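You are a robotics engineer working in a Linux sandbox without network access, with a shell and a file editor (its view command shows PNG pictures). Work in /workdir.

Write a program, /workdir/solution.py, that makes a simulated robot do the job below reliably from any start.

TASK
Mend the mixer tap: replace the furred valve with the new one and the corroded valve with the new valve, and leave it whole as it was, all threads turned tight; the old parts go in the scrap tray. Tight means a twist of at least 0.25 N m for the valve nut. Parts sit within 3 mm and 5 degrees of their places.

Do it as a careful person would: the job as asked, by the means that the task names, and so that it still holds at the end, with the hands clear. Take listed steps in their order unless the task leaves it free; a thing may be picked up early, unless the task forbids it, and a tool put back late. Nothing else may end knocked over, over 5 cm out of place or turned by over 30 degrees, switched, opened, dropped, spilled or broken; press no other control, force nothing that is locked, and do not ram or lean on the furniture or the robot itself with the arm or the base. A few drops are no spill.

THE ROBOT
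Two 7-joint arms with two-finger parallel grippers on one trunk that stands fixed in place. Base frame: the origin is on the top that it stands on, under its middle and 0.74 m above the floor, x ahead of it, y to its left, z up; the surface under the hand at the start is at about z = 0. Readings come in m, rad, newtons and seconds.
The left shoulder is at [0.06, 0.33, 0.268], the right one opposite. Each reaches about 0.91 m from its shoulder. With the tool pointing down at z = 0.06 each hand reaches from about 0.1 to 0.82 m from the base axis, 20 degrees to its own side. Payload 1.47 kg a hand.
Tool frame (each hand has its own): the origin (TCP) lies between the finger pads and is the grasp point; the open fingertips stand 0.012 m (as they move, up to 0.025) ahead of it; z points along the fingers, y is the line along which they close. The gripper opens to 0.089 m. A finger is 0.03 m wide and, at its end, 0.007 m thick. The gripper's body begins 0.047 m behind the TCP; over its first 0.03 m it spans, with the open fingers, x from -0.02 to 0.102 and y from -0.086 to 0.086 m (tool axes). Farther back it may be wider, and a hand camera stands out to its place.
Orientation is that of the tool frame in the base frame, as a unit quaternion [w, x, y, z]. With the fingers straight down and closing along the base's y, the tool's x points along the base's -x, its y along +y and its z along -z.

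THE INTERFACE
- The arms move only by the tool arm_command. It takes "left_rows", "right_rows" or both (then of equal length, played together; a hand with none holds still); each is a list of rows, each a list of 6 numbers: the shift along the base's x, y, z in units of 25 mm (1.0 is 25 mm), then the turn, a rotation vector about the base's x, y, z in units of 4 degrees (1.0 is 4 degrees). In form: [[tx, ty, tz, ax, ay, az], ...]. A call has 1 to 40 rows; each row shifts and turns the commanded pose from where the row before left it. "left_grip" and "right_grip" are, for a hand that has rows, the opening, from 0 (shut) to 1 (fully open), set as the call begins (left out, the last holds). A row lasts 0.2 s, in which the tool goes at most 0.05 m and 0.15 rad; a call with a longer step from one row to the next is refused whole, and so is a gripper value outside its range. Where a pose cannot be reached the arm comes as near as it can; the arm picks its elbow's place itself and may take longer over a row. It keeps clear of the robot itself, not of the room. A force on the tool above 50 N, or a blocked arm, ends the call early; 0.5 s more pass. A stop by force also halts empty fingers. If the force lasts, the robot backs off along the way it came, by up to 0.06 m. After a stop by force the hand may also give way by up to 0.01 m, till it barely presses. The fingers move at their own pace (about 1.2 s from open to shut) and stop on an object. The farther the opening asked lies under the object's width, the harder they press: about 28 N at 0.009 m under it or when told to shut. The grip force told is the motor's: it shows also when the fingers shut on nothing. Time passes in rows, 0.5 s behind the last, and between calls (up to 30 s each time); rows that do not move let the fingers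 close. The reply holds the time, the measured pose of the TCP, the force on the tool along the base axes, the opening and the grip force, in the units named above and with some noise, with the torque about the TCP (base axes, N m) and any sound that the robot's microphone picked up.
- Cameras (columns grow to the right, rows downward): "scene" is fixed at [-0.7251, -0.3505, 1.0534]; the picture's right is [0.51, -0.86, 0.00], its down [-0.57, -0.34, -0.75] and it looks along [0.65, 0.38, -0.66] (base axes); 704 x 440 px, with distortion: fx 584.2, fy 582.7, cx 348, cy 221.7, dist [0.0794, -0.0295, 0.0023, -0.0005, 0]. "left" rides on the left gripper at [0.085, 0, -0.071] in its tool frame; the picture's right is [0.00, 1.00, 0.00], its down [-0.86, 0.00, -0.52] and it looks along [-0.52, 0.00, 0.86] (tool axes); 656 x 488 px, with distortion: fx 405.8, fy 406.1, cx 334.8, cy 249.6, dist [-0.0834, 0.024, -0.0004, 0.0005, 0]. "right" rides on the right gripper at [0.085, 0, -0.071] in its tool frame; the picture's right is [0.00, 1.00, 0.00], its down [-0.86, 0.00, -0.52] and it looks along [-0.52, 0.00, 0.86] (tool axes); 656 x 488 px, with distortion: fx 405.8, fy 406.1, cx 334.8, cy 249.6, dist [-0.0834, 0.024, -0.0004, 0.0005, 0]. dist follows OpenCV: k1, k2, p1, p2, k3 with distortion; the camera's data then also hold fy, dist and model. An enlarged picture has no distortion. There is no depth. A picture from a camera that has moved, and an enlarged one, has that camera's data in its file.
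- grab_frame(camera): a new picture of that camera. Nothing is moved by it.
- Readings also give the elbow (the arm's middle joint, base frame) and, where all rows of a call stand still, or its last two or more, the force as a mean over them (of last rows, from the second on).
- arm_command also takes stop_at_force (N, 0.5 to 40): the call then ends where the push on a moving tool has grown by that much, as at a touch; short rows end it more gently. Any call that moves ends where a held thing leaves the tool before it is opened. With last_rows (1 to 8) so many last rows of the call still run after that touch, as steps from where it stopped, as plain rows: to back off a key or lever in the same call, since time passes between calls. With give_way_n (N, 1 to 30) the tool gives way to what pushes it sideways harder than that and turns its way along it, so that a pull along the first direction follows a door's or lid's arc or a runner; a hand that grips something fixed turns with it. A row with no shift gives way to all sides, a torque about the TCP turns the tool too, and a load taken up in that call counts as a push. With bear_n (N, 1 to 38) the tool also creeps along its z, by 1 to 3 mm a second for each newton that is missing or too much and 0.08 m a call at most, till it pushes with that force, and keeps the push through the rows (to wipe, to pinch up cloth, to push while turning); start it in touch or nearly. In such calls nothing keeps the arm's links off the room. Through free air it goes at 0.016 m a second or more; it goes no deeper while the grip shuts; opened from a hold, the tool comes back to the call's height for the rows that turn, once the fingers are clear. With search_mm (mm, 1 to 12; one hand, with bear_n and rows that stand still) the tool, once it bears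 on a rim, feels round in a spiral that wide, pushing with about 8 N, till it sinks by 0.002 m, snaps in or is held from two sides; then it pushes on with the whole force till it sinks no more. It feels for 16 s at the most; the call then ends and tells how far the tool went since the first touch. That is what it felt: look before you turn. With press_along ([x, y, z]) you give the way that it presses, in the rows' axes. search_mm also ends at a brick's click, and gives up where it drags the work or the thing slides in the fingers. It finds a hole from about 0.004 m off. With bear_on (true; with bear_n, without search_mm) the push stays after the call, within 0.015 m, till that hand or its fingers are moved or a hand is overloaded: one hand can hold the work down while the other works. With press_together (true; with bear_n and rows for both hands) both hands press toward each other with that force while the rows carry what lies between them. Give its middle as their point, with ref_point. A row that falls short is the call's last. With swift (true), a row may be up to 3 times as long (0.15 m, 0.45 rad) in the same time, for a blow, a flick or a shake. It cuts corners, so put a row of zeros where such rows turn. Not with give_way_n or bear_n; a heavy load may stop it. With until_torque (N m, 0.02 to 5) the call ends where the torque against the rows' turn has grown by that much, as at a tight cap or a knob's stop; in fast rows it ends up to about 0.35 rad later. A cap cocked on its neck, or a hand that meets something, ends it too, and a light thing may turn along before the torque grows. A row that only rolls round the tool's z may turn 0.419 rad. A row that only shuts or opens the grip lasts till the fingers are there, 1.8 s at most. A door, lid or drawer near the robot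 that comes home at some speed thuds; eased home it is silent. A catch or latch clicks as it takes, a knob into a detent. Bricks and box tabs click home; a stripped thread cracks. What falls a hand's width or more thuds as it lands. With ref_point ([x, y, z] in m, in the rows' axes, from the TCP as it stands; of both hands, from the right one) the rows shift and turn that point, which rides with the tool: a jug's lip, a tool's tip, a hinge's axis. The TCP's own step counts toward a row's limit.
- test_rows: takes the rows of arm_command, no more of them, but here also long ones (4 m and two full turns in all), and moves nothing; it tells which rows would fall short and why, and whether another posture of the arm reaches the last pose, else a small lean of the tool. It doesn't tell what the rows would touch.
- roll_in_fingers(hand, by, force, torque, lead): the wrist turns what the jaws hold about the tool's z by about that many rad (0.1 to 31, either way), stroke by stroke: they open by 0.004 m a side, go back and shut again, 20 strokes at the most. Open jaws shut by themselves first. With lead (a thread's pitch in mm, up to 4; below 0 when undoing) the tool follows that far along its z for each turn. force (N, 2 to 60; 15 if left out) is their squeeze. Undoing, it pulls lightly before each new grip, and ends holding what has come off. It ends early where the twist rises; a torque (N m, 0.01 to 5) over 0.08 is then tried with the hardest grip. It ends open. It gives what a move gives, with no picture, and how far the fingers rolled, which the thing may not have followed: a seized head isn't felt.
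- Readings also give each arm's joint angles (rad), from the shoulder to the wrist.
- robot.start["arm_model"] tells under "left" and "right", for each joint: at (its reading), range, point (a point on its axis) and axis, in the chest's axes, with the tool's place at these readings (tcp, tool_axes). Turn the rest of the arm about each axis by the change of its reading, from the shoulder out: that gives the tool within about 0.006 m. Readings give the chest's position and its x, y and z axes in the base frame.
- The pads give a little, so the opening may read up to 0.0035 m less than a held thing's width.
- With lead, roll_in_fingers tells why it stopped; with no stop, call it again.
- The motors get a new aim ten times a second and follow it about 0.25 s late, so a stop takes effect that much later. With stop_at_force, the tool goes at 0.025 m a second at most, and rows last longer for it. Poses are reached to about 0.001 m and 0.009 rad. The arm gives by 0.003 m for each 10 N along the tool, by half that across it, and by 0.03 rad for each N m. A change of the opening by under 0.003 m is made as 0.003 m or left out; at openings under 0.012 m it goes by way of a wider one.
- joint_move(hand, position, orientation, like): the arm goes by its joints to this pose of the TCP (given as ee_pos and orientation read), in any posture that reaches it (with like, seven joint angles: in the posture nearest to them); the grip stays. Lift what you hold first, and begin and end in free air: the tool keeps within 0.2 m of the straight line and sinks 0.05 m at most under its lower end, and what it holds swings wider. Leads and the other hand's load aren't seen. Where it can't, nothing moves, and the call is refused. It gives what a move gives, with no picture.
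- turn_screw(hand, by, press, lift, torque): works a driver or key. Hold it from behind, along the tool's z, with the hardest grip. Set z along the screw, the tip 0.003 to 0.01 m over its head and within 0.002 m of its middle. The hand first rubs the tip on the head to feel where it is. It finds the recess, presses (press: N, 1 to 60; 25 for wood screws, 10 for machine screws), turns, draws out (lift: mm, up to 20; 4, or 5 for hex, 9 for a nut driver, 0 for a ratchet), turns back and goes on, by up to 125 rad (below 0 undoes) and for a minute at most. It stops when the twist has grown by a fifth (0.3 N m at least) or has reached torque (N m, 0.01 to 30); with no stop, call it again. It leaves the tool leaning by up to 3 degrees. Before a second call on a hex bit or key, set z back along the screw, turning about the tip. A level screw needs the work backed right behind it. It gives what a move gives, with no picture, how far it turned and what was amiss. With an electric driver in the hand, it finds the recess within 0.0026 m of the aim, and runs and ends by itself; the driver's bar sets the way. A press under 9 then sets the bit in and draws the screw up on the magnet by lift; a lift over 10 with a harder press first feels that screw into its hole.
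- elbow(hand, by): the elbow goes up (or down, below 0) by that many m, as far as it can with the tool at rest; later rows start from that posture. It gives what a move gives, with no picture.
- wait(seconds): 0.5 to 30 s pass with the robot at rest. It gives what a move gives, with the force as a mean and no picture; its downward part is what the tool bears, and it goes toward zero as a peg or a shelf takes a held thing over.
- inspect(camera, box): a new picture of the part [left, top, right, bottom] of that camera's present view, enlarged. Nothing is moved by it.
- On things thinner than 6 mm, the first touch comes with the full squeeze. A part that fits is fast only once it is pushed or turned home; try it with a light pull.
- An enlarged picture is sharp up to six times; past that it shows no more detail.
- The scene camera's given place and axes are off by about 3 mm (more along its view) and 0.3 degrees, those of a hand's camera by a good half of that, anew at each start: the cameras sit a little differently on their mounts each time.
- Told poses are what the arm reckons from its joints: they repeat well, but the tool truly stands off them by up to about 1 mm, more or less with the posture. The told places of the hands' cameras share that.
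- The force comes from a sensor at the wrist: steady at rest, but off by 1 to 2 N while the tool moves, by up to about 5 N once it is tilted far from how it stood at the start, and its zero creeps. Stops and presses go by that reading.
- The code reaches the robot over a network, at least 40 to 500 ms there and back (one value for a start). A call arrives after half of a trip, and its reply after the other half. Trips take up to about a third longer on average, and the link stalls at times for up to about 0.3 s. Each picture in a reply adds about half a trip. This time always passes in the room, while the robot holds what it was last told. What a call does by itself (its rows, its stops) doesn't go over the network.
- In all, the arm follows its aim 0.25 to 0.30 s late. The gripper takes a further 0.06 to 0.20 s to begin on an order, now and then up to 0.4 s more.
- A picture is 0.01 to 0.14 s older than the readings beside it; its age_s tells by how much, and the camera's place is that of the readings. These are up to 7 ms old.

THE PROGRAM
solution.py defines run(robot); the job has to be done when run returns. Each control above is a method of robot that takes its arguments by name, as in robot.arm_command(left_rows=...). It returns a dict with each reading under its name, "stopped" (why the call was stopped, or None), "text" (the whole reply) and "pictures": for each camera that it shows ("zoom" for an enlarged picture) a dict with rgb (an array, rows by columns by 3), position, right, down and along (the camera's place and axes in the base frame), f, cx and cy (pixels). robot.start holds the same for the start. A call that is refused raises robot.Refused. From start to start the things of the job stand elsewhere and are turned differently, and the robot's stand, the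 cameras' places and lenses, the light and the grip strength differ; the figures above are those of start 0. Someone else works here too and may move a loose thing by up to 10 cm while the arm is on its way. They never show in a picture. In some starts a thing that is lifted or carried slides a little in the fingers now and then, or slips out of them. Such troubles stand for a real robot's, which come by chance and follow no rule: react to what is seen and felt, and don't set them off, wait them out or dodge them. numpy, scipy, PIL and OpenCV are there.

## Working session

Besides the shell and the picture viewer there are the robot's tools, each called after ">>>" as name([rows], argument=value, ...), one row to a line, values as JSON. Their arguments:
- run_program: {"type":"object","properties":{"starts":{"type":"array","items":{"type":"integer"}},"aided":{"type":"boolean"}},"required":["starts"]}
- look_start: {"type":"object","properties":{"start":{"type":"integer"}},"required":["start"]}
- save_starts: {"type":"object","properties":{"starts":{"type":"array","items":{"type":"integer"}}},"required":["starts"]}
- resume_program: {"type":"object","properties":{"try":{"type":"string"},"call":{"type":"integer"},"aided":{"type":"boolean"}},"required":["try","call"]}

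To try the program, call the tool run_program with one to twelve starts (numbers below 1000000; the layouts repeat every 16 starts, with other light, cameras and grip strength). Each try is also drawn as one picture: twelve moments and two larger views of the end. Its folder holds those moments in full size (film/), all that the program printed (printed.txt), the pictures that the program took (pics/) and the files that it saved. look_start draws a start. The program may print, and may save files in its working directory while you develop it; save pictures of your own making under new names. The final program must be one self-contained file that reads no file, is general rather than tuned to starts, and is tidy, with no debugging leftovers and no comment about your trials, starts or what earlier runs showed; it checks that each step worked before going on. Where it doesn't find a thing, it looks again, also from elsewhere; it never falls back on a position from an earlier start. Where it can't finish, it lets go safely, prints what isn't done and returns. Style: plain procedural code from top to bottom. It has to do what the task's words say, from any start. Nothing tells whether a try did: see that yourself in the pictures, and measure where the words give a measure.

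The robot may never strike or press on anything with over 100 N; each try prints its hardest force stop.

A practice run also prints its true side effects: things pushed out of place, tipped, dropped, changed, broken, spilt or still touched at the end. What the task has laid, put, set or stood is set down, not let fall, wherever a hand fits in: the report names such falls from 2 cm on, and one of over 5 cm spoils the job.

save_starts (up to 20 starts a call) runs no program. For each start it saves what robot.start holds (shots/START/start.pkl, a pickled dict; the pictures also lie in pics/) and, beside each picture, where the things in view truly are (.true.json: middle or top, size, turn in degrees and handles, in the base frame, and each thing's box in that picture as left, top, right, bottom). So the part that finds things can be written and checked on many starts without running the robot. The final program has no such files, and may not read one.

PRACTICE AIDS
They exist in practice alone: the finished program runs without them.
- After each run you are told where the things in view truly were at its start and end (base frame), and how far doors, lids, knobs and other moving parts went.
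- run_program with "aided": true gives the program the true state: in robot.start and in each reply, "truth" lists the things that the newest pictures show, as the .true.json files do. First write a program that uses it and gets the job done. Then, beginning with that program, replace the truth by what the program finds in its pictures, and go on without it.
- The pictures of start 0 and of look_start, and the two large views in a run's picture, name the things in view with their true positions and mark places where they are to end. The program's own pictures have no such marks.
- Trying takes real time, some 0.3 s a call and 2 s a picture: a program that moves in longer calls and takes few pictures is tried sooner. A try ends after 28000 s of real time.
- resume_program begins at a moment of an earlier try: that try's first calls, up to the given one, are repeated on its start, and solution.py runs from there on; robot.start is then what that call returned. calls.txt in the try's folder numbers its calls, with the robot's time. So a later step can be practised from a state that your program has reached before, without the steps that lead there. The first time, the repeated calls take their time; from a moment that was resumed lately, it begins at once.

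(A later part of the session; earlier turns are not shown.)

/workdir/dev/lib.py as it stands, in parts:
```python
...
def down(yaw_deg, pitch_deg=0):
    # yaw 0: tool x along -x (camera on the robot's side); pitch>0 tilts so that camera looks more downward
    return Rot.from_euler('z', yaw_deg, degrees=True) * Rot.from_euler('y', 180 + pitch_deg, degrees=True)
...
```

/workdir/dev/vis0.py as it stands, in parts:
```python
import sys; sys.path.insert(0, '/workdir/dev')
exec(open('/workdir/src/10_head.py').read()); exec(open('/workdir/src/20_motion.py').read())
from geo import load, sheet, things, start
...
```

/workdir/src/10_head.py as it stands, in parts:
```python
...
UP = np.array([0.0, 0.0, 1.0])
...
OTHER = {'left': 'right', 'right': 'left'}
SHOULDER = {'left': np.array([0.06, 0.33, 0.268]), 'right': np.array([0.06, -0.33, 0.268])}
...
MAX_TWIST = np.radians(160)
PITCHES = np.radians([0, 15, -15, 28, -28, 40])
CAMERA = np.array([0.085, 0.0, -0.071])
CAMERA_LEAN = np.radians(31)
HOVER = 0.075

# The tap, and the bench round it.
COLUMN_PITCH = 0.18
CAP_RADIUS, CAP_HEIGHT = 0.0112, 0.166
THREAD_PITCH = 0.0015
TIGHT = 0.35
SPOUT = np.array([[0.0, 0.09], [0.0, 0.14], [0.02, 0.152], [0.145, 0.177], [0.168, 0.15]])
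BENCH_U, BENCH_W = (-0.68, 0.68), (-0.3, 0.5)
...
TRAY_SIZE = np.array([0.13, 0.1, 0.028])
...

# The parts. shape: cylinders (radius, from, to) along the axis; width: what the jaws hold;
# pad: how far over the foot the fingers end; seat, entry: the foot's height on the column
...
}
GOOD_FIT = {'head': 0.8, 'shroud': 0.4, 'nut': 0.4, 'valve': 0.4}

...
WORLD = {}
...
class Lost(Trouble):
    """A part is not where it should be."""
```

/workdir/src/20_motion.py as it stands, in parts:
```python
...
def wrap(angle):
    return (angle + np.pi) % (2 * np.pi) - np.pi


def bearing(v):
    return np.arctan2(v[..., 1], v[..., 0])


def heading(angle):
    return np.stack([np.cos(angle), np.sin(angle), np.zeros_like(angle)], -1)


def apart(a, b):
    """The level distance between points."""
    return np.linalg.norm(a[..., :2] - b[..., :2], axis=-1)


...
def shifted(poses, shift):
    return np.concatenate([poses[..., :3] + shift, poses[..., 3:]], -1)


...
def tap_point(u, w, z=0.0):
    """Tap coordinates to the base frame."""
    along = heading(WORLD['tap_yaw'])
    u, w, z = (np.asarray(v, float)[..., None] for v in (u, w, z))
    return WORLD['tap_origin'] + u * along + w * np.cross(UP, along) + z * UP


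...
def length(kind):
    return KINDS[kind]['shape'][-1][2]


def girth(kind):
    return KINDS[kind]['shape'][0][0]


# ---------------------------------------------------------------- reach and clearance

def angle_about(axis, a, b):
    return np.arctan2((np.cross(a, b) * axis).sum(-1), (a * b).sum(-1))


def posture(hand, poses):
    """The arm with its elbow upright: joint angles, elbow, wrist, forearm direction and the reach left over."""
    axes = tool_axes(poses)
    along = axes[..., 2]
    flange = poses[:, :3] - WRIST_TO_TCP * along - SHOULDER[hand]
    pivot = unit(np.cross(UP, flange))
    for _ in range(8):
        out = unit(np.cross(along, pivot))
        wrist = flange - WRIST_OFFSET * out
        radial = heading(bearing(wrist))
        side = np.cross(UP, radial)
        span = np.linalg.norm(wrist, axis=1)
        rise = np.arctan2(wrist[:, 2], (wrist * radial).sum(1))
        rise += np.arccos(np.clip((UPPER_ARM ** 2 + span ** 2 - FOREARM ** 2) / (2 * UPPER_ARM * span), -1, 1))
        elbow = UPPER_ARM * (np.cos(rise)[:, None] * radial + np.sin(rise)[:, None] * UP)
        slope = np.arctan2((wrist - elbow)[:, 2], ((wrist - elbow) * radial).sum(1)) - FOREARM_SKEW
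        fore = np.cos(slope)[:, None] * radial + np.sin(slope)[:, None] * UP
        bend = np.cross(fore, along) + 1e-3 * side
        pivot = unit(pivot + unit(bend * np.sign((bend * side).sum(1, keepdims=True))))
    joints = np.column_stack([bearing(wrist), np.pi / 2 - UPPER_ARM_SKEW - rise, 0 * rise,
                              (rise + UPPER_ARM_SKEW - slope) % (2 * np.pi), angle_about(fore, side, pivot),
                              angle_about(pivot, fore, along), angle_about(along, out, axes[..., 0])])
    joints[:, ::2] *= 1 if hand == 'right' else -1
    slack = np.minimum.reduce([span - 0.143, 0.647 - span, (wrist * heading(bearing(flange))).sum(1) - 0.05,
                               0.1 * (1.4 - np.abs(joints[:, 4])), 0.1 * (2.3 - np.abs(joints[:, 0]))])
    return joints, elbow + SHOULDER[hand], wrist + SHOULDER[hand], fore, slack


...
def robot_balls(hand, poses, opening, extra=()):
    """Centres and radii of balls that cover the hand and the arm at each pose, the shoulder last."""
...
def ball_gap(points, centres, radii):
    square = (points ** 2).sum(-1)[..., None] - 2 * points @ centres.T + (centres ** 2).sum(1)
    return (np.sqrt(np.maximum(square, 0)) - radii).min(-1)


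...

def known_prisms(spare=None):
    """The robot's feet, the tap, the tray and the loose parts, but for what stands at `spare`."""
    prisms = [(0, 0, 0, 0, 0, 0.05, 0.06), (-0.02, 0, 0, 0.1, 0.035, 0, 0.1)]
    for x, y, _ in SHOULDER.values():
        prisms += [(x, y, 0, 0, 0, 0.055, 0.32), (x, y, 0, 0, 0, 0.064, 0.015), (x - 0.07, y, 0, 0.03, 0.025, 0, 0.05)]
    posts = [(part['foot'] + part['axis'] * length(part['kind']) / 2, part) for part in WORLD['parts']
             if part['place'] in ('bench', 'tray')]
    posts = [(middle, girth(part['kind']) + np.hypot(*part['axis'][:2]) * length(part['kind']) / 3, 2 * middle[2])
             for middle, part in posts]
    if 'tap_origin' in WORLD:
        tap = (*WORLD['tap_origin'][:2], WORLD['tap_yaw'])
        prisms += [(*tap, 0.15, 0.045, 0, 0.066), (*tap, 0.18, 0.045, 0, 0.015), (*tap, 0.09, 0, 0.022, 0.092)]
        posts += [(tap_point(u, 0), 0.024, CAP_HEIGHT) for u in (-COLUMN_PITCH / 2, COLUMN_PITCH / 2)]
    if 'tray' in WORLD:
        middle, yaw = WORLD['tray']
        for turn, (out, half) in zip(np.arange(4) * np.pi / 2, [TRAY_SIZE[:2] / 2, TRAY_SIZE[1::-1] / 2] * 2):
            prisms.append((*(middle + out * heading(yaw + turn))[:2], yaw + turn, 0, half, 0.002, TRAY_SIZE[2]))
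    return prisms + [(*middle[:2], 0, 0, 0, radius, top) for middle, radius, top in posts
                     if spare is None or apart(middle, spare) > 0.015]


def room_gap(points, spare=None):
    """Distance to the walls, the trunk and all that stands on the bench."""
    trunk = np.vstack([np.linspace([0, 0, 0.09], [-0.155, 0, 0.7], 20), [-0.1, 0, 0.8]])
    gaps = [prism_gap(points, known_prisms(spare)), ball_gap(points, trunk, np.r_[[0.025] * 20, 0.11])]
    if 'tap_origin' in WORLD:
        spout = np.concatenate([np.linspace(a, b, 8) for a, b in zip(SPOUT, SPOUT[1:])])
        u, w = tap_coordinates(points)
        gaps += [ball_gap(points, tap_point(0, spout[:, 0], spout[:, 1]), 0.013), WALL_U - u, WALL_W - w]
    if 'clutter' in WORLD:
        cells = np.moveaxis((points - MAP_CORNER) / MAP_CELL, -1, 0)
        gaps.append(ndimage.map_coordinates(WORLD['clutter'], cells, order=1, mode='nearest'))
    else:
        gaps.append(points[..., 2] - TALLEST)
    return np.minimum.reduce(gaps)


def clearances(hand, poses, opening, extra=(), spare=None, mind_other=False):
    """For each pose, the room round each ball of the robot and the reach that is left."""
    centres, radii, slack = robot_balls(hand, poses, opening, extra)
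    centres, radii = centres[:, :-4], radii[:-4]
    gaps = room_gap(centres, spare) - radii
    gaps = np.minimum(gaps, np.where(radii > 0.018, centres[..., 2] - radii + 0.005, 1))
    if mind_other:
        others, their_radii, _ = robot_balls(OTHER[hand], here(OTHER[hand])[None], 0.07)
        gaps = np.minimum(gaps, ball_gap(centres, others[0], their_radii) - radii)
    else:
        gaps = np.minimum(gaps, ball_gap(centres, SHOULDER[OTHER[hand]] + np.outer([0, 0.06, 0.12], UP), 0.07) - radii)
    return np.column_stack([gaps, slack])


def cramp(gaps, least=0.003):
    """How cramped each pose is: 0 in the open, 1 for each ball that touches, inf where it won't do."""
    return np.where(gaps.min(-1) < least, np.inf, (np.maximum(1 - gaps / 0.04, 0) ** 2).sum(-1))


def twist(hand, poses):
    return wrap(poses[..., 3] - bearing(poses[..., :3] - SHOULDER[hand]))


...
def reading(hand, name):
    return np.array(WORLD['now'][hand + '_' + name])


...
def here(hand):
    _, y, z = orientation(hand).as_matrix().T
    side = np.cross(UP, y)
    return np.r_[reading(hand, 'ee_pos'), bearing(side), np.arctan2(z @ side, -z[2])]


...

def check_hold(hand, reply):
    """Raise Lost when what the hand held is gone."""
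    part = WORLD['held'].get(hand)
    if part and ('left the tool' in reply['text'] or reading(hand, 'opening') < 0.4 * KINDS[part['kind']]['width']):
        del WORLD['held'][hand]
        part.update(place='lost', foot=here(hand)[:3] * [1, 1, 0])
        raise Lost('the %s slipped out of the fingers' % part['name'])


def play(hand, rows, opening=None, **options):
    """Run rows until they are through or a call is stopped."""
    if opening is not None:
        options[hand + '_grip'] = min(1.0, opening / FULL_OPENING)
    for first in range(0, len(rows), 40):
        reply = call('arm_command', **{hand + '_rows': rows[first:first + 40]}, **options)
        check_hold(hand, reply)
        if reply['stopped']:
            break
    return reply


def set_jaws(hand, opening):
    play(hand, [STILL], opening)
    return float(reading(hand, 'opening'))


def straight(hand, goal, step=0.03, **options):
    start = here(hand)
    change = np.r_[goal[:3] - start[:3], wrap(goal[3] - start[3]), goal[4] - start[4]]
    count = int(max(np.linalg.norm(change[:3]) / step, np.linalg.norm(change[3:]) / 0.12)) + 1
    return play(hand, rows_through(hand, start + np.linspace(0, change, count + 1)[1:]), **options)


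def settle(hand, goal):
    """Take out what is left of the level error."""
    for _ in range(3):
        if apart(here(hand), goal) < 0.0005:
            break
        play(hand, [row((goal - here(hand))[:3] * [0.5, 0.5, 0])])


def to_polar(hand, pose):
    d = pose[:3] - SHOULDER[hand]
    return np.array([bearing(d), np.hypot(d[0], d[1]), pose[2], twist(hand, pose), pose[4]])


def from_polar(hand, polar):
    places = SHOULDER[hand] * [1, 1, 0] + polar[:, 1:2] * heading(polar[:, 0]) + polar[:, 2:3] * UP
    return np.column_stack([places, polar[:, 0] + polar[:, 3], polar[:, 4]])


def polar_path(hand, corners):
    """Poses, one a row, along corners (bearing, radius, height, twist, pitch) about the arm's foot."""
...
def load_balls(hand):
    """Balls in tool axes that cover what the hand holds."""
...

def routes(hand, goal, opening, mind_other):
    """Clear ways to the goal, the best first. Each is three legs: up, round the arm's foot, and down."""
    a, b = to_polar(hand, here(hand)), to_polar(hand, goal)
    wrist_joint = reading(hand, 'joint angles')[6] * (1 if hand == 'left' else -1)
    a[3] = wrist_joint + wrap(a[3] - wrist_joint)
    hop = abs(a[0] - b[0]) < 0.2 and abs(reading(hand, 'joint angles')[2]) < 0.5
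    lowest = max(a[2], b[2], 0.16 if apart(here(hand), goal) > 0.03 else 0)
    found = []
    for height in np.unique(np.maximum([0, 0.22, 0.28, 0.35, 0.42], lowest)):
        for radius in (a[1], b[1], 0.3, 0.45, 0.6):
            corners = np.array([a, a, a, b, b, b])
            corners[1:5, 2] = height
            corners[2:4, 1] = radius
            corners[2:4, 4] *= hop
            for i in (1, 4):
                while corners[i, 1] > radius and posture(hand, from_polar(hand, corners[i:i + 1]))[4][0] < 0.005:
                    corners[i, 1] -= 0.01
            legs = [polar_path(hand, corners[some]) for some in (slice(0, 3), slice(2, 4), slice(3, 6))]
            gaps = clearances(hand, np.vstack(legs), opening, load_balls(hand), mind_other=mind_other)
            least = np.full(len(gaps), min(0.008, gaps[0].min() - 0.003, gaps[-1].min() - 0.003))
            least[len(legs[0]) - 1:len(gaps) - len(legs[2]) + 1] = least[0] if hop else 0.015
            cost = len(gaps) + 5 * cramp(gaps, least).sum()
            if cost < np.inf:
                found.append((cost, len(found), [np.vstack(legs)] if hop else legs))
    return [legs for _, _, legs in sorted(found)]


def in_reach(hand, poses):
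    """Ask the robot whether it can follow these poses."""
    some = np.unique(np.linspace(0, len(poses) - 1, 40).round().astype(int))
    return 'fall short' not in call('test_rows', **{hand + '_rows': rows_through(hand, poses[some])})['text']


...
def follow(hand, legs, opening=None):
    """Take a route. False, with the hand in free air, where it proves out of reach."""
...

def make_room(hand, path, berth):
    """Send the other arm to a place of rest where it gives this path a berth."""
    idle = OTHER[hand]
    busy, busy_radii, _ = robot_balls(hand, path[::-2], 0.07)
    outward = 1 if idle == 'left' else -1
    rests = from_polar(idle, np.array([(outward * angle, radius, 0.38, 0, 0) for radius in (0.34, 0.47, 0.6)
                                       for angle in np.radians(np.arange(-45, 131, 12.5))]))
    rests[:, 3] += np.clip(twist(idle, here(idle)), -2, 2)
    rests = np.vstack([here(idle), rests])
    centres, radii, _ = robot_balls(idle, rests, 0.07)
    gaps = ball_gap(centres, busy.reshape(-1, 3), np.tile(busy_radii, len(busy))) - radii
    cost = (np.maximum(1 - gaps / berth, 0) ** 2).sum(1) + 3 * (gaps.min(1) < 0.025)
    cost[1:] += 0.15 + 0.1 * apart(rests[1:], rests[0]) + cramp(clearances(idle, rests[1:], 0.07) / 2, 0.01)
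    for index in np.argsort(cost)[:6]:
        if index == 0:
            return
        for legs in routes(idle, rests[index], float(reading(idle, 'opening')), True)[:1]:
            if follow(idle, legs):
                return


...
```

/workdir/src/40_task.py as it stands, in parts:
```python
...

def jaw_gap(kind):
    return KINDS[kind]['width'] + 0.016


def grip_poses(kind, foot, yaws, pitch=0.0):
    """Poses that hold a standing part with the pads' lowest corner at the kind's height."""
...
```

```bash
cd /workdir && mkdir -p old && cp -r src old/src_024 && python3 - <<'E'
import re
h=open('src/10_head.py').read()
h=h.replace("PITCHES = np.radians([0, 15, -15, 28, -28, 40])","PITCHES = np.radians([0, 15, -15, 28, -28, 40, -35, 55, 68])")
h=h.replace("HOVER = 0.075\n","HOVER = 0.075\nPAD_MIDDLE, PAD_HALF = 0.013, np.array([0.015, 0.0, 0.012])\n")
h=h.replace("TIGHT = 0.35\n","THREAD_TURNS = 3.0\nTIGHT, TIGHT_ENOUGH = 0.34, 0.27\nBOARD_SIZE = np.array([0.3, 0.09, 0.065])\nNECK_RADIUS, NECK_HEIGHT = 0.02, 0.116\n")
a=h.index("# The parts."); b=h.index("GOOD_FIT")
h=h[:a]+'''# The parts. shape: cylinders (radius, from, to) along the axis. holds: where the jaws can take it, the
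# best first, as (width, how far from the foot the pads begin). seat, entry, clear: the foot's height
# on the column when the part is home, when it first meets the column, and when it is free of it.
KINDS = {
    'head': dict(shape=[(0.0213, 0, 0.026), (CAP_RADIUS, 0.0325, 0.0325)],
                 holds=[(0.0435, 0.004)], seat=0.1335, entry=0.154, clear=0.175),
    'shroud': dict(shape=[(0.0235, 0, 0.018), (0.0215, 0.0305, 0.0305), (0.0048, 0.0305, 0.0305)],
                   holds=[(0.047, 0.004)], seat=0.102, entry=0.127, clear=0.175),
    'nut': dict(shape=[(0.019, 0, 0.0155), (0.0085, 0.0155, 0.0155)],
                holds=[(0.0385, 0.004)], seat=0.1037, entry=0.118, clear=0.175),
    'valve': dict(shape=[(0.012, 0, 0.026), (0.008, 0.026, 0.042), (0.004, 0.042, 0.066)],
                  holds=[(0.016, 0.029), (0.008, 0.046), (0.024, 0.004)], seat=0.088, entry=0.114, clear=0.14),
}
'''+h[b:]
open('src/10_head.py','w').write(h)

m=open('src/20_motion.py').read()
def sub(a,b,new):
    global m
    i=m.index(a); j=m.index(b,i) if b else len(m)
    m=m[:i]+new+m[j:]
m=m.replace('''def girth(kind):
    return KINDS[kind]['shape'][0][0]
''','''def girth(kind):
    return KINDS[kind]['shape'][0][0]


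def middle(part):
    return part['foot'] + part['axis'] * length(part['kind']) / 2


def is_upright(part):
    return part['axis'][2] > 0.99


def lowest(part):
    """The height of what a part rests on."""
    sideways = np.hypot(*part['axis'][:2])
    return part['foot'][2] + min(z * part['axis'][2] - radius * sideways
                                 for radius, *ends in KINDS[part['kind']]['shape'] for z in ends)
''')
m=m.replace("0.1 * (2.3 - np.abs(joints[:, 0]))","0.1 * (2.9 - np.abs(joints[:, 0]))")
sub("def known_prisms","def room_gap",'''def known_prisms(spare=None):
    """The robot's feet, the tap, the tray and the parts, but for the part or column that is at `spare`."""
    prisms = [(0, 0, 0, 0, 0, 0.05, 0.06), (-0.02, 0, 0, 0.1, 0.035, 0, 0.1)]
    for x, y, _ in SHOULDER.values():
        prisms += [(x, y, 0, 0, 0, 0.055, 0.32), (x, y, 0, 0, 0, 0.064, 0.015), (x - 0.07, y, 0, 0.03, 0.025, 0, 0.05)]
    posts = [(*middle(part)[:2], bearing(part['axis']), np.hypot(*part['axis'][:2]) * length(part['kind']) / 3, 0,
              girth(part['kind']) + 0.002, 2 * middle(part)[2] - lowest(part))
             for part in WORLD['parts'] if part['place'] not in ('hand', 'lost')]
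    if 'tap_origin' in WORLD:
        tap = (*WORLD['tap_origin'][:2], WORLD['tap_yaw'])
        prisms += [(*tap, *BOARD_SIZE[:2] / 2, 0, BOARD_SIZE[2]), (*tap, 0.18, 0.045, 0, 0.015),
                   (*tap, COLUMN_PITCH / 2, 0, 0.022, 0.092)]
        posts += [(*tap_point(u, 0)[:2], 0, 0, 0, NECK_RADIUS, NECK_HEIGHT if WORLD['parts'] else CAP_HEIGHT)
                  for u in (-COLUMN_PITCH / 2, COLUMN_PITCH / 2)]
    if 'tray' in WORLD:
        centre, yaw = WORLD['tray']
        for turn, (out, half) in zip(np.arange(4) * np.pi / 2, [TRAY_SIZE[:2] / 2, TRAY_SIZE[1::-1] / 2] * 2):
            prisms.append((*(centre + out * heading(yaw + turn))[:2], yaw + turn, 0, half, 0.002, TRAY_SIZE[2]))
    return prisms + [post for post in posts if spare is None or apart(np.array(post), spare) > 0.015]


''')
sub("def clearances","def twist",'''def clearances(hand, poses, opening, extra=(), spare=None, mind_other=False):
    """For each pose, the room round each ball of the robot and the reach that is left.

    The robot keeps its arms apart by itself, so the other arm's balls are allowed some overlap.
    """
    centres, radii, slack = robot_balls(hand, poses, opening, extra)
    centres, radii = centres[:, :-4], radii[:-4]
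    gaps = room_gap(centres, spare) - radii
    gaps = np.minimum(gaps, np.where(radii > 0.018, centres[..., 2] - radii + 0.005, 1))
    others, their_radii = [SHOULDER[OTHER[hand]] + np.outer([0, 0.06, 0.12], UP)], 0.07
    if mind_other:
        others, their_radii, _ = robot_balls(OTHER[hand], here(OTHER[hand])[None], 0.07)
    gaps = np.minimum(gaps, 0.018 + (ball_gap(centres, others[0], their_radii) - radii) / 2)
    return np.column_stack([gaps, slack])


def cramp(gaps, least=0.003):
    """How cramped each pose is: 0 in the open, 1 for each ball that touches, inf where it won't do."""
    return np.where(gaps.min(-1) < least, np.inf, (np.maximum(1 - gaps / 0.04, 0) ** 2).sum(-1))


''')
sub("def check_hold","def play",'''def check_hold(hand, reply):
    """When what the hand held is gone, draw the hand back and raise Lost."""
    part = WORLD['held'].get(hand)
    if part and ('left the tool' in reply['text'] or reading(hand, 'opening') < 0.004):
        del WORLD['held'][hand]
        part.update(place='lost', foot=here(hand)[:3] * [1, 1, 0], axis=UP)
        set_jaws(hand, jaw_gap(part['kind']))
        straight(hand, shifted(here(hand), np.clip(0.22 - here(hand)[2], 0, 0.08) * UP))
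        raise Lost('the %s slipped out of the fingers' % part['name'])


''')
m=m.replace('''def set_jaws(hand, opening):''','''def jaw_gap(kind):
    return 2 * girth(kind) + 0.015


def set_jaws(hand, opening):''')
m=m.replace("if apart(here(hand), goal) < 0.0005:","if apart(here(hand), goal) < 0.0006:")
sub("def routes","def in_reach",'''def route_cost(hand, corners, opening, hop, mind_other):
    """The cost of a route, NO_WAY or more where it is not clear, and its legs: up, round the arm's foot, and down."""
    legs = [polar_path(hand, corners[some]) for some in (slice(0, 3), slice(2, 4), slice(3, 6))]
    poses = np.vstack(legs)
    gaps = clearances(hand, poses, opening, load_balls(hand), mind_other=mind_other)
    to_ends = np.linalg.norm(poses[:, None, :3] - poses[[0, -1], :3], axis=2)
    least = np.minimum(0.008, (gaps[[0, -1]] - 0.003 + 0.05 * to_ends[..., None]).min(1))
    if not hop:
        least[len(legs[0]) - 1:len(poses) - len(legs[2]) + 1, :-1] = 0.015 + 0.02 * abs(reading(hand, 'joint angles')[2])
    lacking = np.maximum(least - gaps, 0).sum()
    cost = len(poses) + 5 * cramp(gaps, -1).sum() + 10 * poses[:, 2].max() + NO_WAY * ((lacking > 0) + 10 * lacking)
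    return cost, [poses] if hop else legs


def plain_routes(hand, a, b):
    """Corners of routes between two polar poses that go round the arm's foot at one height and radius."""
    for height in (CRUISE, 0.17, 0.22, 0.28, 0.35, 0.42, max(a[2], b[2], CRUISE)):
        for radius in (a[1], b[1], 0.3, 0.45, 0.6):
            corners = np.array([a, a, a, b, b, b])
            corners[1:5, 2] = max(a[2], height), height, height, max(b[2], height)
            corners[2:4, 1], corners[2:4, 4] = radius, 0
            for i in (1, 4):
                while corners[i, 1] > radius and posture(hand, from_polar(hand, corners[i:i + 1]))[4][0] < 0.005:
                    corners[i, 1] -= 0.01
            yield corners


def route(hand, goal, opening, retry):
    """The legs of a clear way to the goal, or None. A short way is all rows; a long one swings by the joints."""
    a, b = to_polar(hand, here(hand)), to_polar(hand, goal)
    joints = reading(hand, 'joint angles')
    wrist_joint = joints[6] * (1 if hand == 'left' else -1)
    a[3] = wrist_joint + wrap(a[3] - wrist_joint)
    hop = abs(joints[2]) + 0.5 * abs(a[0] - b[0]) < (0.15 if retry else 0.5)
    tried = list(plain_routes(hand, a, b))
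    if hop:
        tried += [corners[[0, 1, 1, 4, 4, 5]] for corners in tried[::5]]
    if np.linalg.norm(here(hand)[:3] - goal[:3]) < 0.03 and (hop or not retry):
        tried, hop = tried + [np.array([a, a, a, b, b, b])], True
    plans = [(*route_cost(hand, corners, opening, hop, retry > 0), corners) for corners in tried]
    cost, legs, best = min(plans, key=lambda plan: plan[0])
    for count in range(600):
        if cost < NO_WAY and count >= 60 * retry:
            break
        corners = best.copy()
        change = WORLD['dice'].normal(0, [0.15, 0.05, 0.05, 0.5, 0.25], (4, 5))
        corners[1:5] += change * (WORLD['dice'].random((4, 5)) < 0.2)
        corners[1:5] = np.clip(corners[1:5], [-2.8, 0.15, 0.06, -MAX_TWIST, -0.7], [2.8, 0.85, 0.5, MAX_TWIST, 1.2])
        corners[2:4, 2] = np.maximum(corners[2:4, 2], CRUISE)
        if not hop:
            corners[3, 1:3], corners[2:4, 4] = corners[2, 1:3], 0
        plan = (*route_cost(hand, corners, opening, hop, retry > 0), corners)
        if plan[0] < cost:
            cost, legs, best = plan
    return legs if cost < NO_WAY else None


''')
sub("def make_room",None,'''def rests(hand):
    """Poses high over the bench, from ahead round to behind the arm's own side."""
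    outward, turned = 1 if hand == 'left' else -1, np.clip(twist(hand, here(hand)), -2, 2)
    return from_polar(hand, np.array([(outward * angle, radius, REST_HEIGHT, turned, 0) for radius in (0.34, 0.47, 0.6)
                                      for angle in np.radians(np.arange(-45, 151, 15))]))


def make_room(hand, path, berth):
    """Send the other arm to a place of rest where it gives this path a berth."""
    idle = OTHER[hand]
    busy, busy_radii, _ = robot_balls(hand, path[::-2], 0.07)
    places = np.vstack([here(idle), rests(idle)])
    centres, radii, _ = robot_balls(idle, places, 0.07)
    gaps = ball_gap(centres, busy.reshape(-1, 3), np.tile(busy_radii, len(busy))) - radii
    cost = (np.maximum(1 - gaps / berth, 0) ** 2).sum(1) + 30 * np.maximum(0.025 - gaps, 0).sum(1)
    cost[0] += 5 * (places[0, 2] < 0.3)
    cost[1:] += 0.15 + 0.1 * apart(places[1:], places[0]) + cramp(clearances(idle, places[1:], 0.07) / 2, 0.006)
    for index in np.argsort(cost)[:5]:
        if index == 0:
            return
        for retry in range(2):
            legs = route(idle, places[index], float(reading(idle, 'opening')), retry)
            if legs and follow(idle, legs):
                return


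def travel(hand, goal, opening=None, then=()):
    """Go to a pose by a clear way. False where it, or the poses to be gone through next, cannot be reached."""
    corners = np.vstack([goal, *then])
    onward = np.vstack([goal] + [np.linspace(a, b, 12) for a, b in zip(corners, corners[1:])])
    for retry, berth in enumerate((0.12, 0.25, 0.25)):
        if retry:
            make_room(hand, np.vstack([here(hand), onward]), berth)
        legs = route(hand, goal, max(opening or 0, float(reading(hand, 'opening'))), retry)
        if legs is None:
            break
        if not retry:
            make_room(hand, np.vstack([*legs, onward]), berth)
        if follow(hand, legs, opening) and (len(then) == 0 or in_reach(hand, onward)):
            return True
    return False
''')
open('src/20_motion.py','w').write(m)
h=open('src/10_head.py').read()
h=h.replace("HOVER = 0.075\n","HOVER, CRUISE, REST_HEIGHT = 0.075, 0.14, 0.38\nNO_WAY = 1e4\n")
open('src/10_head.py','w').write(h)
E
grep -n "def \|middle" src/30_vision.py | grep -n middle
```

```text
10:67:    _, _, stats, middles = cv2.connectedComponentsWithStats(mask.astype(np.uint8))
11:68:    points = on_plane(picture, np.nan_to_num(middles), height)
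26:246:        middle, size, angle = cv2.minAreaRect(np.float32(rim[:, :2]))
27:247:        middle = np.r_[middle, 0.0]
28:248:        if np.abs(np.sort(size)[::-1] - TRAY_SIZE[:2] - 0.003).max() < 0.014 and on_bench(middle):
29:249:            return middle, np.radians(angle + (90 if size[1] > size[0] else 0))
```

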